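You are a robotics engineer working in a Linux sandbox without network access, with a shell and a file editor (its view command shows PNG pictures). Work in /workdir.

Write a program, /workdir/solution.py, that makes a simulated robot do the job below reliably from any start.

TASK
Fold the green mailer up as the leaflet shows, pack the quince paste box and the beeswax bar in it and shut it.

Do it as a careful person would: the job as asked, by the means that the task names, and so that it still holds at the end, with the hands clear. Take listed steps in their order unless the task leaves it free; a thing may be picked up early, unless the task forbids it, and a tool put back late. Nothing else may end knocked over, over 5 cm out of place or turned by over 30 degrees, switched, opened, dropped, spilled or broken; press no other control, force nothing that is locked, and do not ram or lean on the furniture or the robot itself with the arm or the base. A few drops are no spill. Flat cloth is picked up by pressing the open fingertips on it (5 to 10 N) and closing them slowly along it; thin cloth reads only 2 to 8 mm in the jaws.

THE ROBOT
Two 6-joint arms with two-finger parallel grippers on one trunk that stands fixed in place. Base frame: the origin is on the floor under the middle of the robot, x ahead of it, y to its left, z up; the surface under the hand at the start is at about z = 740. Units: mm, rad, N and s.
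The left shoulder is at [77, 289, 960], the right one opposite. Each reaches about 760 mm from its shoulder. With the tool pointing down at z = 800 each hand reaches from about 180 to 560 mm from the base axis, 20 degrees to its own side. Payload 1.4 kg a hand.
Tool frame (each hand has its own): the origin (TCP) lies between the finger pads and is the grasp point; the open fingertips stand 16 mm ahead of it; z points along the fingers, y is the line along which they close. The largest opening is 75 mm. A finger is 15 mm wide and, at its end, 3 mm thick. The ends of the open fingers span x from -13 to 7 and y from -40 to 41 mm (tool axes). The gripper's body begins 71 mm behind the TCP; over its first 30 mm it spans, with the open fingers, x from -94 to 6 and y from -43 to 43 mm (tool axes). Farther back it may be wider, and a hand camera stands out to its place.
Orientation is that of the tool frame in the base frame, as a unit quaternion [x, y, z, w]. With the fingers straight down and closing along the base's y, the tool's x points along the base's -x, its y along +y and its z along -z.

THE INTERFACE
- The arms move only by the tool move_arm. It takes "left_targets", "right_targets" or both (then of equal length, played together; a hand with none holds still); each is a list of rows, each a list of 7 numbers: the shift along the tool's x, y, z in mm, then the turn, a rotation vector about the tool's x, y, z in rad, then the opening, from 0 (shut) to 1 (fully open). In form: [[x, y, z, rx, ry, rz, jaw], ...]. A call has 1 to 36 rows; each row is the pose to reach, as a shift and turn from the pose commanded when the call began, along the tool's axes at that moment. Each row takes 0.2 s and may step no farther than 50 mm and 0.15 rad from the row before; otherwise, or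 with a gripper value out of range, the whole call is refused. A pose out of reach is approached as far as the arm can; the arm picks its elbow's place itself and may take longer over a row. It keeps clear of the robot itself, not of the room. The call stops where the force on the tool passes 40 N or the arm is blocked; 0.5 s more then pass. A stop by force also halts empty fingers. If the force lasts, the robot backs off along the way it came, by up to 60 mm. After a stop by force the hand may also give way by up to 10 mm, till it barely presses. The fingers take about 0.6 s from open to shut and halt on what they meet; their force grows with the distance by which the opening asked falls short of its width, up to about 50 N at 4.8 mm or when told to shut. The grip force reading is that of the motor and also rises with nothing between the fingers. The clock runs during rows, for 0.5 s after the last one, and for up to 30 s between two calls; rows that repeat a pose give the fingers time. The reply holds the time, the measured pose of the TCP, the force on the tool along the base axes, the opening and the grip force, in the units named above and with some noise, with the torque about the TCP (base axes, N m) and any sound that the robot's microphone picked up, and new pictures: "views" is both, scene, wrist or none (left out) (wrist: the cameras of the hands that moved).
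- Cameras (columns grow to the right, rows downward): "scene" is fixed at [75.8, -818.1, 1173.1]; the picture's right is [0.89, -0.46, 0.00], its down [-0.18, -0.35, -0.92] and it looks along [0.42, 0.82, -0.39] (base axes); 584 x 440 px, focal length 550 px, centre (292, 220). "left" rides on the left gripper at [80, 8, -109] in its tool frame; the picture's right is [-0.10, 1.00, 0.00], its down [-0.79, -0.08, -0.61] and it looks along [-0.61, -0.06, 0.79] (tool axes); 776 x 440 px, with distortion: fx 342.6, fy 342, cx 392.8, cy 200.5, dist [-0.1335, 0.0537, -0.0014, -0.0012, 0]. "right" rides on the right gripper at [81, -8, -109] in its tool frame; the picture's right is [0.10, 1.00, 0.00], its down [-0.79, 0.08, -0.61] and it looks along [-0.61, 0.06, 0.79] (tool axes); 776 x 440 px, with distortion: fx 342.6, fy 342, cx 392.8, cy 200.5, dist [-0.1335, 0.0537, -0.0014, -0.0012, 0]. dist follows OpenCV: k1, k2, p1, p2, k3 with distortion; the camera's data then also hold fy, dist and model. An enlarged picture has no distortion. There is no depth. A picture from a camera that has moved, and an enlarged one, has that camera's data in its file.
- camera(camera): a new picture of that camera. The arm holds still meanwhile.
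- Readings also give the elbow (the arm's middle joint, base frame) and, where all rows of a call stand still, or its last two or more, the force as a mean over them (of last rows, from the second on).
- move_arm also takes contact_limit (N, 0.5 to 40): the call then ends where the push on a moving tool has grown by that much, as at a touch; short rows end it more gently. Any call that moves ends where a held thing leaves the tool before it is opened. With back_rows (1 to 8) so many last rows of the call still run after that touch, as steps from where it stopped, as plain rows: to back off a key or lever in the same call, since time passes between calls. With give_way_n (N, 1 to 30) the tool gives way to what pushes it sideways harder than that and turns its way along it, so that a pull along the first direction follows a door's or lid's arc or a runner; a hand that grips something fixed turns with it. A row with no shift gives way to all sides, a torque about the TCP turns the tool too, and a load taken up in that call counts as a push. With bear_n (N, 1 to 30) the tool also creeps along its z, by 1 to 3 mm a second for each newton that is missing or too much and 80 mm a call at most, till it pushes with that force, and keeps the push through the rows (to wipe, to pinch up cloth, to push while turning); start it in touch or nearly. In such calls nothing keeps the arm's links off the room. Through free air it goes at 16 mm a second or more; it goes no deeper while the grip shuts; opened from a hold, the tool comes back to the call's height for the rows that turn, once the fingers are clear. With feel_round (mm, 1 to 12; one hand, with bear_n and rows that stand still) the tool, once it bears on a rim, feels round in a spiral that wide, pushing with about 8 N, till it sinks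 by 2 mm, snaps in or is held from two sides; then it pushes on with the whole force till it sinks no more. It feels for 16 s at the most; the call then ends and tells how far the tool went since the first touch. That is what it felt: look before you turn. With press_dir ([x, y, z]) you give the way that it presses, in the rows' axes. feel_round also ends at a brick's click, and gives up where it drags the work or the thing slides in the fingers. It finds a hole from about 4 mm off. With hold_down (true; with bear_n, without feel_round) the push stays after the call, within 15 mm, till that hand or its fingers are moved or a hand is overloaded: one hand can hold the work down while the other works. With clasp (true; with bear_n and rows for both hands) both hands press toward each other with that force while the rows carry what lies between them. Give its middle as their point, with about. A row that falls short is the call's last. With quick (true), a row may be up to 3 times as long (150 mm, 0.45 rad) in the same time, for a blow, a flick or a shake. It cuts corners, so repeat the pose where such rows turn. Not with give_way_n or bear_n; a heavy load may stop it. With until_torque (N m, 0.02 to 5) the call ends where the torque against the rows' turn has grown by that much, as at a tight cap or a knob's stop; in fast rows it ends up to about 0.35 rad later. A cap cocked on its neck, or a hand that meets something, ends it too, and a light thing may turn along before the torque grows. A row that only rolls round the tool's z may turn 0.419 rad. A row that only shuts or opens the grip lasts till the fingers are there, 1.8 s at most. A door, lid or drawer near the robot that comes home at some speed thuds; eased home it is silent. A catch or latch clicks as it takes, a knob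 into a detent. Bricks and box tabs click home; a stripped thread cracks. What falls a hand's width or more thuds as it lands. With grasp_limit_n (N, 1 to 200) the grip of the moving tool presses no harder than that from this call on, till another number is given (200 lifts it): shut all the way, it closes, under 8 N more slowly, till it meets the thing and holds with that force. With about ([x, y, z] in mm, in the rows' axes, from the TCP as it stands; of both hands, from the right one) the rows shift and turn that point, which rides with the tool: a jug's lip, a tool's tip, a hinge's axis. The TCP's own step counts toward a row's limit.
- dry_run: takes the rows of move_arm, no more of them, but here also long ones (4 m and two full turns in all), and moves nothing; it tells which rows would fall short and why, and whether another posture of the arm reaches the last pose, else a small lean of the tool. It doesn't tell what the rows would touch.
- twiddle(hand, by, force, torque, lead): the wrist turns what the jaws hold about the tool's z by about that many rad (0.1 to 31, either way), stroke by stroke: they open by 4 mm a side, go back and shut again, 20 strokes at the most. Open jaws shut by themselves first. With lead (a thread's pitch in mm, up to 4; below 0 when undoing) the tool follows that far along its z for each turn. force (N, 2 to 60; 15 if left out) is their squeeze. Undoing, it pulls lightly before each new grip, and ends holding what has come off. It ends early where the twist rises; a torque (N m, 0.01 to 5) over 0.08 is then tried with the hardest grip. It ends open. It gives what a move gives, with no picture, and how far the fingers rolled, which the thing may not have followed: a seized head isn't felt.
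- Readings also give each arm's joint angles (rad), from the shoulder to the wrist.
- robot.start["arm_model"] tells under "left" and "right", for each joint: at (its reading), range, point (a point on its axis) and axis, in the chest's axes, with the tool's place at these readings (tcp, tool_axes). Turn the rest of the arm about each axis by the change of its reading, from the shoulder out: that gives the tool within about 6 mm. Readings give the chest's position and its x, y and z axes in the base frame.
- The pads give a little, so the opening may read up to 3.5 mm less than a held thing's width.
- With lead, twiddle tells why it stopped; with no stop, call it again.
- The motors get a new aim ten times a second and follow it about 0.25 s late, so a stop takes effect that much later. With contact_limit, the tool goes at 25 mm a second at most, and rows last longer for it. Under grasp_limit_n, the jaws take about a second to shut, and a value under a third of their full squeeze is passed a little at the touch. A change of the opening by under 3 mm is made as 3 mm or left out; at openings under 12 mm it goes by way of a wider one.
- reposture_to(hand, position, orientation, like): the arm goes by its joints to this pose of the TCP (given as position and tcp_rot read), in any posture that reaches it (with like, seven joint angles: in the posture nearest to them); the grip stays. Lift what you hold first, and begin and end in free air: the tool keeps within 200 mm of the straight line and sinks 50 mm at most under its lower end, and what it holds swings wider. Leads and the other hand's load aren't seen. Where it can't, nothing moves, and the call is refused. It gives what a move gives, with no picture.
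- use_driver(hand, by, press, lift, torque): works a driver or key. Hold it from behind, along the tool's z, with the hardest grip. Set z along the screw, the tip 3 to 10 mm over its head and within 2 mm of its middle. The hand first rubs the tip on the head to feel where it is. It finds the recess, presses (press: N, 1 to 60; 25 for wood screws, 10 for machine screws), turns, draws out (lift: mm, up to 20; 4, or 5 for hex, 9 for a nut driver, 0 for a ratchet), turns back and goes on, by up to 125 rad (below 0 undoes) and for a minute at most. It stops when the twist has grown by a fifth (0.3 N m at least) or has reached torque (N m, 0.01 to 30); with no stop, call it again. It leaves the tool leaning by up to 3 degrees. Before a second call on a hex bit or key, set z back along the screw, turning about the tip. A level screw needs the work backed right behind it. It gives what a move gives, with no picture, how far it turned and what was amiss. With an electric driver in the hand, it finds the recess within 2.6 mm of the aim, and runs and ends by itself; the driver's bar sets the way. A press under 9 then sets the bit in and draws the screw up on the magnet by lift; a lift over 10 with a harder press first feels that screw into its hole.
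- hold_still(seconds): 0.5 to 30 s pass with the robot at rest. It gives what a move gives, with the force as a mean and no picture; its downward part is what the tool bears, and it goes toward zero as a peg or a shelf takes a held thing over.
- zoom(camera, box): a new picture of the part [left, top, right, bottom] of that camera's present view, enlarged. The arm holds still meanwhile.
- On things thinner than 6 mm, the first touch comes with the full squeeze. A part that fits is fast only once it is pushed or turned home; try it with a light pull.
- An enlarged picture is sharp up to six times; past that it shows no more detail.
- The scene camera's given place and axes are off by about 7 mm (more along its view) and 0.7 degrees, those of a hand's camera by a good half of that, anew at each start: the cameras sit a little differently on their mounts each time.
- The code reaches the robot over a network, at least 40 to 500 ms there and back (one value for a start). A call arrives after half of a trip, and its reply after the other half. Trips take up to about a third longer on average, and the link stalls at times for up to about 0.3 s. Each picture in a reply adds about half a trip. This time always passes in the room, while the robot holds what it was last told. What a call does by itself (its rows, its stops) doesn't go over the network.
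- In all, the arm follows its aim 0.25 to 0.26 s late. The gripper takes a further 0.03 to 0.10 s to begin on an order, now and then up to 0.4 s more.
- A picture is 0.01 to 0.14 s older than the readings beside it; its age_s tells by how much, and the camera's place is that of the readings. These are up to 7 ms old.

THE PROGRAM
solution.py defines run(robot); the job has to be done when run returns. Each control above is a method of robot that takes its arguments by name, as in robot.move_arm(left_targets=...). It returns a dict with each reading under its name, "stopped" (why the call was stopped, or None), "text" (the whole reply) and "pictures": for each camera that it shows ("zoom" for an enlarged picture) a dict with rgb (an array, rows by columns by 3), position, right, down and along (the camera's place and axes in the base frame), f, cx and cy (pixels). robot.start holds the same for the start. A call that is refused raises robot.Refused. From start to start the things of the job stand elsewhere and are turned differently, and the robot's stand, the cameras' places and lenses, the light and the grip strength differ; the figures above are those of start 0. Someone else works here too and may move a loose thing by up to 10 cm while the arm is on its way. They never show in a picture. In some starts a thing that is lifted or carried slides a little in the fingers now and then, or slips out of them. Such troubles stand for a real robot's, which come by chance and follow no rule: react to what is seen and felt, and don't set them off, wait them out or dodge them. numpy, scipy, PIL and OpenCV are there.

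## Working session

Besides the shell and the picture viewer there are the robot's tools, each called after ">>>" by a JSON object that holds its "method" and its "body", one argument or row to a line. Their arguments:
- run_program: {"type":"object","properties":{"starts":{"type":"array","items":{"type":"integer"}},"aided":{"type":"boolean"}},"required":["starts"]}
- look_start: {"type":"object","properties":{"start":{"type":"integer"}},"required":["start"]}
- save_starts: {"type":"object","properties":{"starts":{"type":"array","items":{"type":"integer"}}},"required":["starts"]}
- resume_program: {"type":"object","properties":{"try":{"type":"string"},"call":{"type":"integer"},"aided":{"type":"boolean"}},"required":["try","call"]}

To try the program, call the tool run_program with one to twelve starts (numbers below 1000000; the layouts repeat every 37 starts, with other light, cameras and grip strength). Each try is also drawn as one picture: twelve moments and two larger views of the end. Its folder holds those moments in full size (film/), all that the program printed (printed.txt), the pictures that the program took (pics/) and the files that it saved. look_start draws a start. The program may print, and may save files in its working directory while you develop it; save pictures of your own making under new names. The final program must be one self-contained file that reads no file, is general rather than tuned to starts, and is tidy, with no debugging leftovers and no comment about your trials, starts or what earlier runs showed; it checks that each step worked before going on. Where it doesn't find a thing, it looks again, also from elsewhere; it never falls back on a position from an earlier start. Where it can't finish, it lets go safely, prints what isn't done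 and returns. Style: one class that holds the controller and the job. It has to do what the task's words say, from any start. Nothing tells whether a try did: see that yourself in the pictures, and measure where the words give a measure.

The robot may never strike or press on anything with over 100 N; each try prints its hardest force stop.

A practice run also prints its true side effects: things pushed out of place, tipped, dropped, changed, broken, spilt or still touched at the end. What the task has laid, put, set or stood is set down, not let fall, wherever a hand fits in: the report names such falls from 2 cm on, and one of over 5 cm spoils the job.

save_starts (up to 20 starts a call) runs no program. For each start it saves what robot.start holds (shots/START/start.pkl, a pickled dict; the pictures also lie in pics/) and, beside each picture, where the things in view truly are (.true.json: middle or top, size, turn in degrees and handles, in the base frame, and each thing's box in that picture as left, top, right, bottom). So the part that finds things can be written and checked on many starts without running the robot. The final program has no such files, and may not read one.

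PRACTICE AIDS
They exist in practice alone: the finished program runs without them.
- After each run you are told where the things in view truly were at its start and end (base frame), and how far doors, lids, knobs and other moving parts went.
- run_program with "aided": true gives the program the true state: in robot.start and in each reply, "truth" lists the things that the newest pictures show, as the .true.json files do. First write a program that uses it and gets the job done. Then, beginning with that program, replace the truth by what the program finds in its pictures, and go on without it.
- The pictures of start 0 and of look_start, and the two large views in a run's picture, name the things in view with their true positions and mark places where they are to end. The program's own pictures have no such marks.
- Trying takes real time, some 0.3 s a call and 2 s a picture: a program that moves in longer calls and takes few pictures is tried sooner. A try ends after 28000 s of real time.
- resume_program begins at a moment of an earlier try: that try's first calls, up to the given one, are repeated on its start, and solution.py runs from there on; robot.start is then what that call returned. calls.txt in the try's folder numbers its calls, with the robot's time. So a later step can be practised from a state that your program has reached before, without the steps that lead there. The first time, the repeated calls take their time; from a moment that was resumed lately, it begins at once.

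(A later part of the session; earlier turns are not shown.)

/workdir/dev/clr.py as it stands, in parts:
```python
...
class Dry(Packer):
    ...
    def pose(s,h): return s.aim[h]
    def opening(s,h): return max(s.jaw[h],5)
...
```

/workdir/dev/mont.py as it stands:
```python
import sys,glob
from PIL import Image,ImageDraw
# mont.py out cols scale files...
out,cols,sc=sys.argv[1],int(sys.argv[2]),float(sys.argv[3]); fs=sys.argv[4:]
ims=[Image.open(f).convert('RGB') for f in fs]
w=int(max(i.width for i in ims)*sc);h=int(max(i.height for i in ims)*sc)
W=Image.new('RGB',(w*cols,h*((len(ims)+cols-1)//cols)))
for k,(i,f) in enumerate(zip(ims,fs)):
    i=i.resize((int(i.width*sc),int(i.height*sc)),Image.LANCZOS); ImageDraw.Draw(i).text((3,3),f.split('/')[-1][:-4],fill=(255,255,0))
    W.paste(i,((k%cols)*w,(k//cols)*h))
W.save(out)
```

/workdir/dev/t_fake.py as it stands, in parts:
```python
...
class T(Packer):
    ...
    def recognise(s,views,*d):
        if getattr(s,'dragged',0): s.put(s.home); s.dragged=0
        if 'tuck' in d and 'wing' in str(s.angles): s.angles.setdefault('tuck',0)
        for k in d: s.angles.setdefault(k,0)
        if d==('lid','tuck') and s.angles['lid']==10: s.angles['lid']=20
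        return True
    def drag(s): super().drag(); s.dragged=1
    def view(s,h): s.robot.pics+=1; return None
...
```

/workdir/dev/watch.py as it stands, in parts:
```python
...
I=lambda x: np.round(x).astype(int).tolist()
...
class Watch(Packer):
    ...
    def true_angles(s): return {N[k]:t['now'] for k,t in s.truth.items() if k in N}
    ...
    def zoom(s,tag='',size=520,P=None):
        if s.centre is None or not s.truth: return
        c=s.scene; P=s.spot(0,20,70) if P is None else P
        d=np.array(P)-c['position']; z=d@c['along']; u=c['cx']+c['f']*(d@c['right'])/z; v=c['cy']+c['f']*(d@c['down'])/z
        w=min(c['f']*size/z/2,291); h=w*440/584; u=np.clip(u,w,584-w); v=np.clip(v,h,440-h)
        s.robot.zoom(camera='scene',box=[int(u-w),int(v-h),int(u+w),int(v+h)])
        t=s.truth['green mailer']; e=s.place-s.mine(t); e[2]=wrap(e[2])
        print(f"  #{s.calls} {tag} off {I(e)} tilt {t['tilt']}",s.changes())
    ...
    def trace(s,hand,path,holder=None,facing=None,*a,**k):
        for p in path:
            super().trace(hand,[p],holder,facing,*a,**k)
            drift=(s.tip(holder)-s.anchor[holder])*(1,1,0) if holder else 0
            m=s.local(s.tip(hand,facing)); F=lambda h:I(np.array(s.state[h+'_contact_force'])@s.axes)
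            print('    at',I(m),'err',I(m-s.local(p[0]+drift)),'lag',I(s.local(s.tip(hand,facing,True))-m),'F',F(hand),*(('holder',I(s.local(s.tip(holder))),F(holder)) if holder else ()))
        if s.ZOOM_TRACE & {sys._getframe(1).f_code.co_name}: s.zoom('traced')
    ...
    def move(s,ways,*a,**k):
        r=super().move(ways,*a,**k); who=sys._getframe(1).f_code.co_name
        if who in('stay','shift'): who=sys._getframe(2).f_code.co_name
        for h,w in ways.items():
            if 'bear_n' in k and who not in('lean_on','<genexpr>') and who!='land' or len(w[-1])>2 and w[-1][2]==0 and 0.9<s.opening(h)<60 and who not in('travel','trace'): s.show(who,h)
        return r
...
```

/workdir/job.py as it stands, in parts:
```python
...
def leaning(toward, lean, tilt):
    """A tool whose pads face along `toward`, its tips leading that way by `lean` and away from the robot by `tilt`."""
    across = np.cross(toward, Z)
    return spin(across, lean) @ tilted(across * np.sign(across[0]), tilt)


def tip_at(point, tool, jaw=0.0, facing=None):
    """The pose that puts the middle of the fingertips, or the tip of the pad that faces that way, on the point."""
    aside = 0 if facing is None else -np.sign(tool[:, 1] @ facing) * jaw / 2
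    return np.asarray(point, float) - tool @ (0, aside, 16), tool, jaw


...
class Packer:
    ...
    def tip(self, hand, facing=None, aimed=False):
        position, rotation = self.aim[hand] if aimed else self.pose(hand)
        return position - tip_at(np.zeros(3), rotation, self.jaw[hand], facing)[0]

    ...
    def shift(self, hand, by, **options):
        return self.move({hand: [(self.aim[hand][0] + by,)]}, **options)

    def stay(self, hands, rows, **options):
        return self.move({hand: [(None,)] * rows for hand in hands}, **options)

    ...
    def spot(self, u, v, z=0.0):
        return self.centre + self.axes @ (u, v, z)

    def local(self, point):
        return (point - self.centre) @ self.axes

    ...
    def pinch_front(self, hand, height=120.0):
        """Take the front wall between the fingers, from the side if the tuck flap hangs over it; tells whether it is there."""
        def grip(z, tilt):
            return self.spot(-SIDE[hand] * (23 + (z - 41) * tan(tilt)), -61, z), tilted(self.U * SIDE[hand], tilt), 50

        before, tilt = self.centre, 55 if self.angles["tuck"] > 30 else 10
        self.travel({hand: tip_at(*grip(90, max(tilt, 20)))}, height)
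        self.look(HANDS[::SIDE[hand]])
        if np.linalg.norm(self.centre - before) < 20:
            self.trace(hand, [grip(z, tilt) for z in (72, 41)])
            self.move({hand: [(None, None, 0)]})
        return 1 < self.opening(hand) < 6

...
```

```bash
cd /workdir; sed -i 's/grip(90, max(tilt, 20))/grip(90, max(tilt, 30))/' job.py; sed -i "s/        for k in d: s.angles.setdefault(k,0)/        for k in d: s.angles.setdefault(k,0)\n        if getattr(s,'bent',0) and s.angles['tuck']==0: s.angles['tuck']=50/; s/^    def drag(s): /    def bend_tuck(s): super().bend_tuck(); s.bent=1\n    def drag(s): /" dev/t_fake.py; python3 dev/t_fake.py 2>&1 | tail -14
```

```text
pack the goods 318 calls 550 s 46 pics
crease the tuck flap 343 calls 592 s 51 pics
fold the wings 395 calls 680 s 61 pics
shut the lid 422 calls 744 s 64 pics
clear a place for the mailer 27 calls 44 s 6 pics
fold the front wall 57 calls 91 s 10 pics
fold the back wall 87 calls 158 s 15 pics
turn the mailer 102 calls 185 s 19 pics
fold the ears 155 calls 275 s 25 pics
fold the side walls 286 calls 496 s 34 pics
pack the goods 318 calls 549 s 46 pics
crease the tuck flap 343 calls 592 s 51 pics
fold the wings 395 calls 680 s 61 pics
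shut the lid 422 calls 744 s 64 pics
```

>>> {"method": "run_program", "body": {
  "starts": [3],
  "aided": true
}}

```text
start 3: the program ran to its end; ended at 1144 s after 796 calls; force stops 3, the hardest at 40 N; side effects: none; picture: runs/065_start3/film.png
truly, at the start (base frame, mm): green mailer middle [312.0, -161.0, 741.0], turned -142.0 degrees; quince paste box middle [434.0, 173.0, 749.0], turned -82.0 degrees; green mailer inside top [315.0, -164.0, 743.0], turned -142.0 degrees; beeswax bar middle [228.0, -406.0, 749.0], turned 163.0 degrees; green mailer right back ear middle [273.0, -306.0, 741.0], turned to 0.0 degrees (shut 90.0, open 0.0); green mailer back wall middle [369.0, -233.0, 741.0], turned to -0.0 degrees (shut 90.0, open 0.0); green mailer right lid wing middle [337.0, -372.0, 741.0], turned to 0.0 degrees (shut 90.0, open 0.0); green mailer lid middle [424.0, -303.0, 741.0], turned to -0.0 degrees (shut 90.0, open 0.0); green mailer right outer wall middle [209.0, -242.0, 741.0], turned to -0.0 degrees (shut 90.0, open 0.0); green mailer right inner wall middle [153.0, -286.0, 741.0], turned to 0.0 degrees (shut 90.0, open 0.0); green mailer tuck flap middle [478.0, -371.0, 741.0], turned to -0.0 degrees (shut 90.0, open 0.0); green mailer left back ear middle [463.0, -156.0, 741.0], turned to 0.0 degrees (shut 90.0, open 0.0); green mailer left lid wing middle [512.0, -235.0, 741.0], turned to 0.0 degrees (shut 90.0, open 0.0); green mailer front wall middle [256.0, -89.0, 741.0], turned to 0.0 degrees (shut 90.0, open 0.0); green mailer left outer wall middle [415.0, -80.0, 741.0], turned to -0.0 degrees (shut 90.0, open 0.0); green mailer left wall top middle [443.0, -57.0, 741.0], turned to 0.0 degrees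 (shut 90.0, open 0.0)
truly, at the end (base frame, mm): green mailer middle [402.0, 8.0, 741.0], turned -88.0 degrees; quince paste box middle [405.0, 44.0, 752.0], turned 2.0 degrees; green mailer inside top [406.0, 8.0, 743.0], turned -88.0 degrees; beeswax bar middle [414.0, -20.0, 752.0], turned -179.0 degrees; green mailer left lid wing middle [451.0, 121.0, 864.0], turned to 1.0 degrees (shut 90.0, open 0.0); green mailer left wall top middle [399.0, 103.0, 806.0], turned to 91.9 degrees (shut 90.0, open 0.0); green mailer right lid wing middle [459.0, -101.0, 864.0], turned to 0.3 degrees (shut 90.0, open 0.0); green mailer left outer wall middle [399.0, 107.0, 774.0], turned to 89.6 degrees (shut 90.0, open 0.0); green mailer right wall top middle [406.0, -87.0, 806.0], turned to 93.5 degrees (shut 90.0, open 0.0); green mailer left inner wall middle [399.0, 100.0, 774.0], turned to 87.5 degrees (shut 90.0, open 0.0); green mailer right outer wall middle [406.0, -90.0, 774.0], turned to 89.6 degrees (shut 90.0, open 0.0); green mailer left back ear middle [431.0, 105.0, 772.0], turned to 89.5 degrees (shut 90.0, open 0.0); green mailer right inner wall middle [406.0, -83.0, 774.0], turned to 85.9 degrees (shut 90.0, open 0.0); green mailer tuck flap middle [426.0, 9.0, 937.0], turned to 49.8 degrees (shut 90.0, open 0.0); green mailer lid middle [455.0, 10.0, 864.0], turned to 4.3 degrees (shut 90.0, open 0.0); green mailer front wall middle [344.0, 6.0, 774.0], turned to 90.3 degrees (shut 90.0, open 0.0)
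truly, parts that move: green mailer right back ear turns from 90 (shut) to 0 (open) degrees: 0 at the start, -41.1 to 158.5 on the way, 89.5 at the end; green mailer back wall turns from 90 (shut) to 0 (open) degrees: -0 at the start, -0.1 to 151.2 on the way, 91 at the end; green mailer right lid wing turns from 90 (shut) to 0 (open) degrees: 0 at the start, 0 to 1.3 on the way, 0.3 at the end; green mailer lid turns from 90 (shut) to 0 (open) degrees: -0 at the start, -34.7 to 63.7 on the way, 4.3 at the end; green mailer right outer wall turns from 90 (shut) to 0 (open) degrees: -0 at the start, -0 to 90.5 on the way, 89.6 at the end; green mailer right inner wall turns from 90 (shut) to 0 (open) degrees: 0 at the start, -0.1 to 111.5 on the way, 85.9 at the end; green mailer tuck flap turns from 90 (shut) to 0 (open) degrees: -0 at the start, -0.1 to 110.3 on the way, 49.8 at the end; green mailer left back ear turns from 90 (shut) to 0 (open) degrees: 0 at the start, -41.1 to 156.8 on the way, 89.5 at the end
```

```bash
cd /workdir; cat > dev/lg.sh <<'EOF'
#!/bin/bash
# lg.sh run [from-regex] [to-regex]: short log (A=1 keeps the trace lines)
f=/workdir/runs/$1/log.txt
awk -v a="${2:-.}" -v b="${3:-^NEVER}" '$0~a{f=1} f&&$0~b&&n>0{exit} f{print;n++}' $f | { [ -n "$A" ] && cat || grep -v '^    at'; } | sed -E 's/, approached as far as the arm can//; s/the force on the tool passed its limit at/FORCE/; s/\(the readings are from.*//; s/ tilt 0//; s/ t ([0-9]+)\.[0-9] [0-9:]+$/ t\1/; s/, /,/g' | cut -c1-${W:-170}
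EOF
chmod +x dev/lg.sh; dev/lg.sh 065_start3 | grep -v '^  lean\|^  leave_ridge\|^  drag\|set_down\|^  take \|^  pack '
```

```text
==== prepare  call 0 t0
calib [0.32,0.84] {'left': array([-3.8, 0.2, 1.4,-0. ,-0.1, 0. ]),'right': array([ 5.4,-0.8,-1.3,-0. , 0.2, 0. ])} {'left': array([ 0.4, 1.4,-2.8,-1.3, 1.8,-0.6,-0.4,-0.4
gauge (np.float64(0.02985404972116612),array([11.7,-3.9,-1. ]))
==== park quince paste box call 16 t15
  took quince paste box left [449.3 168.4 740. ] truth [447.6 169.3 -82. ] 47.7
==== park beeswax bar call 26 t36
  !! 39 50.9 ['right hand out of reach: row 6 (row 6: joint 4 at its end (1 is at the shoulder); short by 15.0 mm and 0.035 rad)']
  took beeswax bar right [ 240.2 -413.1  740. ] truth [ 239.9 -408.8  164. ] 41.7
==== lay_out  call 52 t67
  look01 l+r [0.9] [324,-166,-142] err [0,-1,0]  | 
==== drag  call 56 t71
  !! 62 84.8 ['left hand out of reach: row 6 (row 6: joint 4 at its end (1 is at the shoulder); short by 9.0 mm and 0.017 rad)']
  look02 l+r [0.89] [366,21,178] err [0,-1,0]  | 
==== drag  call 65 t85
  look03 l+r [0.9] [367,-3,-180] err [0,-2,-1]  | 
calib [0.75,0.83] {'left': array([-3.8,-0.7, 2.3,-0.1,-0.2,-0.2]),'right': array([ 5.3,-0.4,-0.9, 0. , 0.2, 0.1])} {'left': array([ 0.6, 1. ,-2.5,-1.1, 2.3,-0.8, 0.3,-0.8
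gauge (np.float64(-0.30459150066189977),array([11.3,-2.1,-2. ]))
==== fold_front  call 90 t114
  look04 l+r [0.75] [369,-2,-179] err [2,-1,0] front=1(0) | 
  pry l [32,-90,9] lag [-4,58,1] F [-7,-17,8] open 61.5
  look05 l [0.87] [371,2,-179] err [3,0,0] front=9(9) | front=9
  scoop l [30,-99,11] lag [-2,20,0] F [-2,-13,10] open 38.7
  #122 traced off [3,-1,0] front=146 Lfe=-26 Rfe=-26
  look06 r [0.94] [377,-8,179] err [0,1,1] front=141(142) Rfe=-35(-16) Lfe=-19(-16) | front=142 Lfe=-16 Rfe=-16
==== fold_back  call 125 t165
  pry r [24,265,8] lag [-1,-38,0] F [1,12,4] open 60.3
  look07 r [0.64,0.64] [381,-7,179] err [0,0,0] front=143(147) lid=14(15) tuck=2(1) | lid=15 front=147 Lfe=-27 Rfe=-27
  #142 traced off [0,1,0] back=5 lid=55
  get_under_back r [24,135,3] lag [1,0,-1] F [2,5,7] open 0.0
  !! 144 199.2 ['stopped in row 7 (right hand): FORCE 40 N 
  scoop r [24,122,5] lag [0,0,0] F [2,1,1] open 0.0
  !! 152 206.6 ['the left forearm leant on something,up to 9 N']
  !! 153 207.7 ['the left forearm leant on something,up to 9 N']
  #156 traced off [1,-3,0] Rbe=-18 back=146 lid=-26 Lbe=-18
  look08 r+l [0.86] [380,-8,179] err [0,-1,0] front=147(146) back=93(90) lid=-6(-1) | Rbe=-20 back=90 lid=-1 Lbe=-20 front=146 Lfe=-24 Rfe=-24
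  look09 l+r [0.78] [381,-12,-180] err [2,-1,0] front=88(88) back=91(89) lid=-4(-1) | front=88 Lfe=-13 Rfe=-13
==== face_robot  call 163 t231
==== swing_home  call 163 t231
  look10 r+l [0.66,0.66] [386,-8,180] err [7,3,0] front=88(88) back=87(89) lid=3(-1) | 
  pinch_front r [25,-60,41] lag [0,-1,1] F [0,0,2] open 2.4
  look11 l+r [0.81] [415,-7,-91] err [3,3,1] front=87(88) back=86(86) lid=-1(-1) | back=86
==== fold_ears  call 182 t261
==== steady 1 24 call 182 t261
  look12 r+l [0.85] [413,-9,-91] err [1,1,1] front=88(88) back=86(86) lid=-0(-1) | 
==== fold_ear 1 1 right left call 191 t275
==== fold_ear 1 -1 right left call 201 t289
  look13 r [0.87] [415,-12,-91] err [1,-1,0] front=79(79) back=79(78) lid=-2(-1) Rbe=89(89) Rfe=87(88) | Rbe=89 back=78 front=79 Rfe=88
==== steady -1 24 call 214 t309
  look14 l+r [0.69,0.69] [415,-8,-91] err [3,2,1] front=77(79) back=78(78) lid=-2(-1) | 
==== fold_ear -1 1 left right call 223 t322
==== fold_ear -1 -1 left right call 233 t337
  look15 l [0.9] [418,-5,-91] err [4,5,1] front=79(79) back=79(78) lid=-3(-1) Lbe=89(88) Lfe=88(88) | Lbe=88 Lfe=88
==== fold_sides  call 245 t354
==== stand_up -1 -1 left right call 245 t354
  stand_up l [-93,-35,41] lag [-3,-3,-1] F [1,-2,0] open 3.6
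  stand_up l [-94,-26,32] lag [-2,8,-2] F [4,-2,9] open 3.9
==== stand_up -1 1 left right call 252 t368
  stand_up l [-97,38,40] lag [1,0,-1] F [3,0,2] open 3.0
  stand_up l [-96,27,32] lag [-1,-8,-2] F [-1,-4,12] open 3.6
  look16 l [0.8] [420,-2,-90] err [3,4,0] front=89(89) back=88(88) lid=-3(-3) | back=88 lid=-3 Lw=-2 front=89
==== fold_side -1 left right call 261 t383
==== raise_side -1 left right call 261 t383
  pry l [-196,-14,7] lag [32,0,0] F [-12,4,7] open 61.2
  look17 l [0.83] [429,-7,-95] err [3,4,0] front=88(89) back=89(90) lid=-0(-1) Lo=0(0) Li=5(7) | lid=-1 Lw=1 Li=7
  scoop l [-227,-11,0] lag [17,0,0] F [-19,1,10] open 0.0
  raise_side l [-79,-11,82] lag [-2,-1,-2] F [0,1,8] open 0.0
  #283 raise_side off [1,10,0] Lbe=90 Lo=90 Lr=22 Lfe=90 Li=31
==== crease_rim -1 left right call 283 t417
  #293 traced off [1,10,0] Lr=99 Li=54
  crease_rim r [53,-15,5] lag [1,1,-1] F [3,-2,6] open 0.0
  look18 l [0.7] [430,-14,-95] err [2,2,0] front=88(88) back=87(88) lid=2(-1) Lo=55(52) Li=31(29) | Lo=52 Lr=58 Lfe=88 Li=29
==== roll_side -1 left right call 303 t446
  #313 traced off [0,3,1] back=86 Lo=89 Lr=98 Lfe=90 Li=63
  roll_side l [-92,-8,23] lag [-5,-2,-1] F [-9,-6,7] open 10.2
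  roll_side l [-84,-11,70] lag [-1,1,-2] F [-3,-2,5] open 0.0
  roll_side l [-82,-11,68] lag [-3,1,-4] F [-7,-3,11] open 0.0
  roll_side l [-81,-12,67] lag [-4,2,-7] F [-11,-2,18] open 0.0
  look19 l [0.65,0.62] [433,-15,-97] err [2,2,0] front=87(88) back=80(86) lid=7(-1) Lo=88(52) | Lo=52 Lr=53 Lfe=88
==== roll_side -1 left right call 325 t479
  #335 traced off [2,2,0] Lo=89 Lr=76 Lfe=89 Li=86
  roll_side l [-92,-7,22] lag [-5,-3,0] F [-5,2,5] open 9.3
  roll_side l [-84,-11,69] lag [-1,1,-2] F [-1,-2,5] open 0.0
  roll_side l [-82,-11,66] lag [-3,1,-4] F [-4,-2,10] open 0.0
  roll_side l [-81,-12,64] lag [-4,2,-7] F [-9,-2,18] open 0.0
  look20 l [0.66,0.66] [436,-16,-97] err [2,2,0] front=87(88) back=78(85) lid=10(-1) Lo=88(52) | Lbe=86 Lo=52 Lr=54 Lfe=88 Li=61
==== raise_side -1 left right call 347 t512
  pry l [-169,-14,10] lag [5,0,-1] F [-2,-1,5] open 59.7
  !! 353 527.3 ['stopped in row 2 (right hand): FORCE 40 N 
  look21 l [0.84] [445,-22,-103] err [1,2,0] front=87(88) back=79(89) lid=14(-1) Lo=50(50) Li=12(61) | back=89 Lo=50
  scoop l [-214,-10,0] lag [4,-1,0] F [-5,2,2] open 0.0
  raise_side l [-84,-14,70] lag [-2,-1,-2] F [-1,-3,6] open 0.0
  #372 raise_side off [0,2,0] Li=64
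==== crease_rim -1 left right call 372 t550
  #382 traced off [0,2,0] Lbe=101 Lo=53 Lr=46 Lfe=102 Li=74
  crease_rim r [55,-14,5] lag [-1,0,-1] F [2,-1,6] open 0.0
  look22 l [0.57,0.57] [445,-19,-103] err [0,4,0] front=87(88) back=81(89) lid=11(-1) Lo=55(52) Li=25(66) | Lbe=88 Lr=48 Lfe=88 Li=66
==== roll_side -1 left right call 392 t579
  #402 traced off [-1,5,1] back=86 Lo=89 Lr=74 Lfe=89 Li=89
  roll_side l [-90,-7,23] lag [-7,-3,-1] F [-4,0,6] open 9.3
  !! 408 603.9 ['heard: click,click']
  roll_side l [-84,-10,68] lag [-1,0,-1] F [0,-2,5] open 0.0
  roll_side l [-83,-10,66] lag [-2,0,-4] F [-5,-3,11] open 0.0
  roll_side l [-82,-11,64] lag [-3,1,-7] F [-9,-2,16] open 0.0
  look23 l [0.6,0.6] [447,-21,-105] err [0,3,0] front=87(88) back=84(88) lid=6(-1) Lo=91(90) | back=88 Lbe=90 Lr=93 Li=86
==== steady 1 26 call 415 t615
  look24 r+l [0.84] [447,-22,-104] err [1,2,0] front=88(88) back=88(88) lid=-1(-1) | 
  look25 l+r [0.82] [449,-23,-105] err [3,2,0] front=88(88) back=88(88) lid=-1(-1) | 
==== swing_home  call 422 t623
  look26 r+l [0.69,0.69] [453,-23,-105] err [6,2,-1] front=83(88) back=92(88) lid=-9(-1) | 
  pinch_front r [23,-59,41] lag [0,-2,0] F [0,0,1] open 2.4
  look27 l+r [0.85] [413,-3,-90] err [2,2,1] front=89(89) back=88(88) lid=-1(-1) | 
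  look28 r+l [0.84] [411,-4,-90] err [0,1,1] front=91(89) back=87(88) lid=1(-1) | 
==== fold_side 1 right left call 450 t663
==== raise_side 1 right left call 450 t663
  pry r [199,-15,7] lag [-35,1,0] F [12,5,6] open 60.6
  look29 r [0.88] [420,-3,-86] err [0,0,0] front=89(89) back=89(89) lid=2(-1) Ro=0(0) Ri=8(8) | Ri=8
  scoop r [225,-13,0] lag [-15,1,0] F [19,1,11] open 0.0
  !! 463 687.6 ['stopped in row 2 (left hand): FORCE 40 N 
  raise_side r [83,-12,83] lag [4,-1,-2] F [0,-1,7] open 0.0
  #475 raise_side off [-2,-5,-1] lid=1 Ro=90 Ri=27 Rfe=90 Rr=19
==== crease_rim 1 right left call 475 t700
  #485 traced off [-2,-5,-1] Ri=50 Rr=99
  crease_rim l [-54,-15,4] lag [0,1,-1] F [-3,-3,9] open 0.0
  look30 r [0.8] [421,5,-85] err [-1,2,0] front=88(89) back=93(89) lid=-6(1) Ro=53(52) Ri=28(27) | Ro=52 Ri=27 Rfe=88 Rr=58
==== roll_side 1 right left call 495 t728
  #505 traced off [-6,-2,-4] Ro=89 Ri=60 Rfe=90 Rr=98
  roll_side r [93,-6,23] lag [4,-4,-1] F [8,0,8] open 10.5
  !! 511 753.0 ['heard: click,click']
  roll_side r [84,-11,70] lag [1,1,-1] F [1,-3,6] open 0.0
  roll_side r [83,-11,68] lag [2,1,-4] F [5,-3,11] open 0.0
  roll_side r [81,-12,66] lag [4,2,-7] F [10,-4,20] open 0.0
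  look31 r [0.84] [426,8,-82] err [-1,2,0] front=88(89) back=96(89) lid=-10(-1) Ro=90(90) | lid=-1 Ri=86 Rr=93
==== pack_goods  call 518 t764
  look32 l+r [0.9] [431,8,-82] err [3,2,1] front=88(89) back=90(89) lid=-2(-1) | 
==== swing_home  call 522 t767
  look33 l+r [0.79] [429,6,-81] err [2,0,1] front=89(89) back=90(89) lid=-3(-1) | 
  pinch_front l [-23,-61,40] lag [0,-1,1] F [0,-2,1] open 2.4
  look34 l+r [0.78] [412,4,-89] err [4,3,1] front=87(90) back=90(89) lid=-2(-0) | back=89
==== pack quince paste box -30 call 541 t792
  took quince paste box left [439.9 463.5 740. ] truth [436.8 457.7  -1.3] 47.7
  look35 l+r [0.78] [409,4,-90] err [2,3,0] front=88(90) back=91(89) lid=-2(-0) | 
  contains True [-30.8   2.9  12. ] 0 -1.0
==== pack beeswax bar 30 call 561 t820
  took beeswax bar right [ 432.  -456.1  740. ] truth [ 428.9 -454.3 -175.3] 41.7
  look36 l+r [0.81] [413,3,-91] err [5,2,-1] front=88(90) back=91(89) lid=-3(-0) | 
  contains True [31.4  8.2 12. ] 0 179.0
==== crease_tuck  call 581 t847
  look37 l+r [0.86] [410,4,-90] err [3,3,1] front=88(90) back=90(89) lid=-2(-2) tuck=-2(-0) | 
  crease_tuck r [58,61,144] lag [2,-1,-5] F [0,-2,2] open 2.1
  crease_tuck r [57,30,139] lag [3,-1,-2] F [2,-2,9] open 2.1
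  look38 l [0.81] [416,2,-90] err [5,0,0] front=89(90) back=89(89) lid=25(24) | lid=24
==== bend_tuck  call 594 t865
  #603 traced off [4,0,-1] tuck=110
  look39 l+r [0.81] [420,3,-89] err [4,3,1] front=88(90) back=90(90) lid=-4(-4) tuck=56(57) | lid=-4 tuck=57
==== fold_wings  call 612 t889
  look40 r+l [0.77] [422,3,-90] err [6,4,1] front=89(90) back=95(90) lid=-11(-4) | 
  pinch_front r [24,-60,40] lag [2,0,-1] F [0,-2,3] open 2.4
  look41 l [0.83] [429,8,-90] err [4,2,0] front=89(90) back=89(90) lid=-2(-4) | 
==== fold_wing -1 left right call 623 t904
  #633 traced off [4,0,0] back=91 lid=24 tuck=50 Lw=13
  #640 traced off [4,-1,0] lid=5 Lw=1
  #641 fold_wing off [4,-1,0] 
  look42 l+r [0.85] [428,9,-88] err [3,2,0] front=88(90) back=95(91) lid=-4(4) | 
==== swing_home  call 647 t937
  look43 l+r [0.74] [428,8,-88] err [2,0,1] front=90(90) back=96(91) lid=-5(4) | 
  pinch_front l [-23,-60,42] lag [-2,0,-2] F [1,1,3] open 2.4
  look44 l+r [0.74] [412,4,-89] err [5,3,1] front=87(90) back=96(91) lid=-5(4) | 
  look45 r+l [0.61,0.6] [409,4,-91] err [2,4,0] front=93(90) back=96(91) lid=-6(4) | 
  pinch_front r [24,-62,39] lag [1,1,-1] F [0,0,0] open 2.4
  look46 l [0.75] [415,8,-90] err [4,2,0] front=89(90) back=95(91) lid=-4(4) | 
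==== fold_wing -1 left right call 677 t977
  #687 traced off [4,-1,0] lid=24 Lw=11
  #694 traced off [4,-3,0] lid=5 Lw=1
  #695 fold_wing off [4,-3,0] 
  look47 l+r [0.86] [418,9,-87] err [3,2,1] front=88(90) back=95(91) lid=-5(5) | 
  look48 r+l [0.67,0.69] [415,9,-88] err [1,3,0] front=92(90) back=95(91) lid=-6(4) | 
  pinch_front r [24,-61,41] lag [2,0,-1] F [1,1,3] open 2.4
  look49 l [0.75] [421,14,-88] err [4,1,0] front=89(90) back=95(91) lid=-4(4) | 
==== fold_wing -1 left right call 712 t1026
  #722 traced off [4,-1,0] lid=23 Lw=12
  #729 traced off [4,-2,-1] lid=5 Lw=1
  #730 fold_wing off [4,-2,-1] 
  look50 l+r [0.85] [421,16,-86] err [3,2,0] front=88(90) back=95(91) lid=-4(4) | 
==== swing_home  call 736 t1059
  look51 l+r [0.78] [421,14,-86] err [3,0,0] front=88(90) back=95(91) lid=-3(4) | 
  pinch_front l [-23,-62,40] lag [-2,2,-1] F [0,3,1] open 2.4
  look52 l+r [0.76] [412,2,-89] err [4,3,1] front=87(90) back=96(91) lid=-5(4) | 
  look53 r+l [0.61,0.61] [410,3,-90] err [1,3,0] front=93(90) back=96(91) lid=-6(4) | 
  pinch_front r [24,-61,39] lag [1,1,0] F [1,-2,0] open 2.1
  look54 l [0.75] [416,8,-90] err [4,2,0] front=90(90) back=95(91) lid=-4(4) | 
==== fold_wing -1 left right call 766 t1101
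  #776 traced off [4,0,0] lid=23 Lw=11
  #783 traced off [4,-1,-1] lid=5 Lw=1
  #784 fold_wing off [4,-1,-1] 
  look55 l+r [0.86] [418,6,-88] err [4,2,0] front=89(90) back=96(91) lid=-5(4) | front=90
Stopped,as a wing of the lid does not fold. Not done: fold the wings,shut the lid.
  #796 end off [4,2,0] 
```

```bash
cd /workdir
cat > solution.py <<'EOF'
import sys
sys.path.insert(0,'/workdir/dev')
from watch import *
class E(Watch):
    def T(s,tag,h):
        s.robot.zoom(camera='scene',box=[230,200,390,320]); a=s.true_angles()
        print('  T',tag,[round(a.get((n,-1),-1),1) for n in('outer','rim','inner','front ear','back ear')],a['front'],a['back'],I(s.local(s.tip(h))),'F',I(np.array(s.state[h+'_contact_force'])@s.axes),s.opening(h),s.state[h+'_finger_force'])
    def roll_side(self, s, hand, holder):
        inward = -s * self.U
        path = [(self.spot(s * u, -10, z), leaning(inward, lean, tilt), jaw) for u, z, lean, tilt, jaw in (
            (170, 80, 42, 12, 62), (133, 78, 42, 12, 62), (105, 85, 42, 12, 62), (76, 83, 42, 12, 62), (59, 76, 42, 12, 62),
            (53, 66, 42, 12, 62), (58, 47, 28, 15, 50), (67, 30, 14, 18, 38), (76, 22, 3, 18, 28))]
        self.move({hand: [tip_at(path[0][0] + Z * z, *path[0][1:], -inward) for z in (45, 0)]})
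        self.trace(hand, path[1:], holder, -inward, limit=16, step=15)
        self.T('traced',hand)
        tool = leaning(inward, -7, 18)
        self.move({hand: [tip_at(self.spot(93 * s, -10, 20), tool, 22)]
                   + [tip_at(self.spot(97 * s, -10, z), tool) for z in (20, 21, 22, 22, 22)]})
        self.T('pinched',hand)
        self.stay([hand], 4, grasp_limit_n=6)
        self.T('eased',hand)
        for lim in (6,15,25):
            self.stay([hand], 4, grasp_limit_n=lim)
            self.shift(hand,-Z*(5+lim/4),step=3)
            self.T(f'slid {lim}',hand)
            self.stay([hand], 4, grasp_limit_n=3)
            self.shift(hand,Z*(5+lim/4),step=3)
            self.T(f'back',hand)
        self.move({hand: [(self.pose(hand)[0], None, jaw) for jaw in (13, 16, 20, 30, 40)]}, grasp_limit_n=200)
        self.T('opened',hand)
def run(robot):
    j=E(robot,('065_start3',303)); j.ZOOM_TRACE=set()
    j.roll_side(-1,'left','right')
EOF
```

```text
(no output)
```

>>> {"method": "resume_program", "body": {
  "try": "065_start3",
  "call": 303,
  "aided": true
}}

```text
start 3: the program ran to its end; ended at 483 s after 35 calls; force stops 1, the hardest at 40 N; side effects: farm box is still touched; picture: runs/066_start3/film.png
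truly, at the start (base frame, mm): green mailer middle [312.0, -161.0, 741.0], turned -142.0 degrees; quince paste box middle [434.0, 173.0, 749.0], turned -82.0 degrees; green mailer inside top [315.0, -164.0, 743.0], turned -142.0 degrees; beeswax bar middle [228.0, -406.0, 749.0], turned 163.0 degrees; green mailer right back ear middle [273.0, -306.0, 741.0], turned to 0.0 degrees (shut 90.0, open 0.0); green mailer back wall middle [369.0, -233.0, 741.0], turned to -0.0 degrees (shut 90.0, open 0.0); green mailer right lid wing middle [337.0, -372.0, 741.0], turned to 0.0 degrees (shut 90.0, open 0.0); green mailer lid middle [424.0, -303.0, 741.0], turned to -0.0 degrees (shut 90.0, open 0.0); green mailer right outer wall middle [209.0, -242.0, 741.0], turned to -0.0 degrees (shut 90.0, open 0.0); green mailer right inner wall middle [153.0, -286.0, 741.0], turned to 0.0 degrees (shut 90.0, open 0.0); green mailer tuck flap middle [478.0, -371.0, 741.0], turned to -0.0 degrees (shut 90.0, open 0.0); green mailer left back ear middle [463.0, -156.0, 741.0], turned to 0.0 degrees (shut 90.0, open 0.0); green mailer left lid wing middle [512.0, -235.0, 741.0], turned to 0.0 degrees (shut 90.0, open 0.0); green mailer front wall middle [256.0, -89.0, 741.0], turned to 0.0 degrees (shut 90.0, open 0.0); green mailer left outer wall middle [415.0, -80.0, 741.0], turned to -0.0 degrees (shut 90.0, open 0.0); green mailer left wall top middle [443.0, -57.0, 741.0], turned to 0.0 degrees (shut 90.0, open 0.0)
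truly, at the end (base frame, mm): green mailer middle [420.0, -13.0, 741.0], turned -96.0 degrees; quince paste box middle [425.0, 461.0, 749.0], turned -1.0 degrees; beeswax bar middle [421.0, -452.0, 749.0], turned -174.0 degrees; green mailer left outer wall middle [431.0, 85.0, 774.0], turned to 89.6 degrees (shut 90.0, open 0.0); green mailer left inner wall middle [430.0, 78.0, 776.0], turned to 99.0 degrees (shut 90.0, open 0.0); green mailer left front ear middle [397.0, 86.0, 774.0], turned to 89.5 degrees (shut 90.0, open 0.0); green mailer left wall top middle [430.0, 82.0, 807.0], turned to 80.2 degrees (shut 90.0, open 0.0); green mailer right front ear middle [376.0, -105.0, 774.0], turned to 87.1 degrees (shut 90.0, open 0.0); green mailer front wall middle [360.0, -6.0, 774.0], turned to 88.0 degrees (shut 90.0, open 0.0); green mailer right back ear middle [443.0, -111.0, 774.0], turned to 88.6 degrees (shut 90.0, open 0.0); green mailer right outer wall middle [406.0, -143.0, 742.0], turned to 0.7 degrees (shut 90.0, open 0.0); green mailer back wall middle [480.0, -19.0, 774.0], turned to 87.6 degrees (shut 90.0, open 0.0); green mailer right wall top middle [402.0, -179.0, 742.0], turned to -0.0 degrees (shut 90.0, open 0.0); green mailer left lid wing middle [497.0, 91.0, 864.0], turned to 0.3 degrees (shut 90.0, open 0.0); green mailer lid middle [485.0, -20.0, 864.0], turned to -1.3 degrees (shut 90.0, open 0.0); green mailer right lid wing middle [473.0, -130.0, 864.0], turned to 0.0 degrees (shut 90.0, open 0.0)
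truly, parts that move: green mailer right back ear turns from 90 (shut) to 0 (open) degrees: 0 at the start, -41.1 to 158.5 on the way, 88.6 at the end; green mailer back wall turns from 90 (shut) to 0 (open) degrees: -0 at the start, -0.1 to 151.2 on the way, 87.6 at the end; green mailer right lid wing turns from 90 (shut) to 0 (open) degrees: 0 at the start, 0 to 0.1 on the way, 0 at the end; green mailer lid turns from 90 (shut) to 0 (open) degrees: -0 at the start, -34.7 to 63.7 on the way, -1.3 at the end; green mailer right outer wall turns from 90 (shut) to 0 (open) degrees: -0 at the start, -0 to 3.2 on the way, 0.7 at the end; green mailer right inner wall turns from 90 (shut) to 0 (open) degrees: 0 at the start, -0.1 to 0 on the way, -0.1 at the end; green mailer tuck flap turns from 90 (shut) to 0 (open) degrees: -0 at the start, -0.1 to 7.6 on the way, -0.1 at the end; green mailer left back ear turns from 90 (shut) to 0 (open) degrees: 0 at the start, -41.1 to 156.8 on the way, 89.5 at the end
```

```bash
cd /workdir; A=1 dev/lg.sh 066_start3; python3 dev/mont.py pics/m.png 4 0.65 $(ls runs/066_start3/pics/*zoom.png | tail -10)
```

```text
    at [-132,-10,78] err [1,0,0] lag [0,1,2] F [-1,4,-1] holder [46,-17,4] [5,-4,20]
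    at [-106,-10,84] err [0,0,-1] lag [0,1,3] F [-1,5,-2] holder [46,-17,4] [5,-4,19]
    at [-76,-9,85] err [0,1,2] lag [0,0,1] F [0,-1,1] holder [46,-16,4] [2,-2,17]
    at [-60,-10,77] err [-1,-1,1] lag [2,1,1] F [-2,-1,2] holder [46,-16,3] [2,-3,20]
    at [-54,-10,65] err [-1,0,-1] lag [2,1,1] F [-2,1,3] holder [46,-16,3] [2,-2,19]
    at [-55,-9,46] err [3,1,-1] lag [0,1,2] F [-1,0,-1] holder [46,-16,3] [3,-2,20]
    at [-64,-8,32] err [3,2,2] lag [-3,-1,0] F [0,-4,1] holder [46,-16,3] [3,-2,20]
    at [-73,-8,23] err [3,2,1] lag [-6,-3,-1] F [-1,-4,2] holder [46,-16,3] [3,-3,18]
  T traced [89.1,97.2,62.6,89.5,89.7] 88.1 85.7 [-87,-8,22] F [-1,-4,2] 27.9 1.0
  roll_side l [-92,-8,23] lag [-5,-2,-1] F [-9,-5,7] open 9.9
  T pinched [90.4,71.5,108.6,90.0,90.0] 87.9 85.8 [-92,-8,23] F [-9,-5,7] 9.9 53.5
  T eased [90.4,74.3,105.8,90.0,90.0] 87.9 85.8 [-92,-7,22] F [-1,0,4] 11.4 8.5
  !! 320 464.8 ['heard: click,click']
  T slid 6 [90.4,79.6,100.7,90.0,90.0] 87.9 85.8 [-93,-8,20] F [-1,-1,13] 11.7 10.1
  T back [90.4,79.6,100.7,90.0,90.0] 87.9 86.0 [-93,-7,21] F [1,3,3] 11.7 6.6
  T slid 15 [90.4,79.6,100.7,90.0,90.0] 87.9 86.0 [-93,-8,19] F [-3,-1,16] 11.4 14.6
  T back [90.4,80.0,100.3,90.0,90.0] 87.9 86.6 [-93,-6,18] F [1,3,-6] 12.0 5.5
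  T slid 25 [90.4,80.1,100.3,90.0,90.0] 88.0 86.7 [-92,-7,16] F [-4,-1,13] 10.8 22.9
  T back [90.4,80.1,100.2,90.0,90.0] 88.0 86.9 [-93,-6,17] F [1,1,-2] 12.0 4.5
  T opened [89.6,80.2,99.0,89.5,89.5] 88.0 87.6 [-94,-7,15] F [-1,-2,2] 40.2 0.1
```

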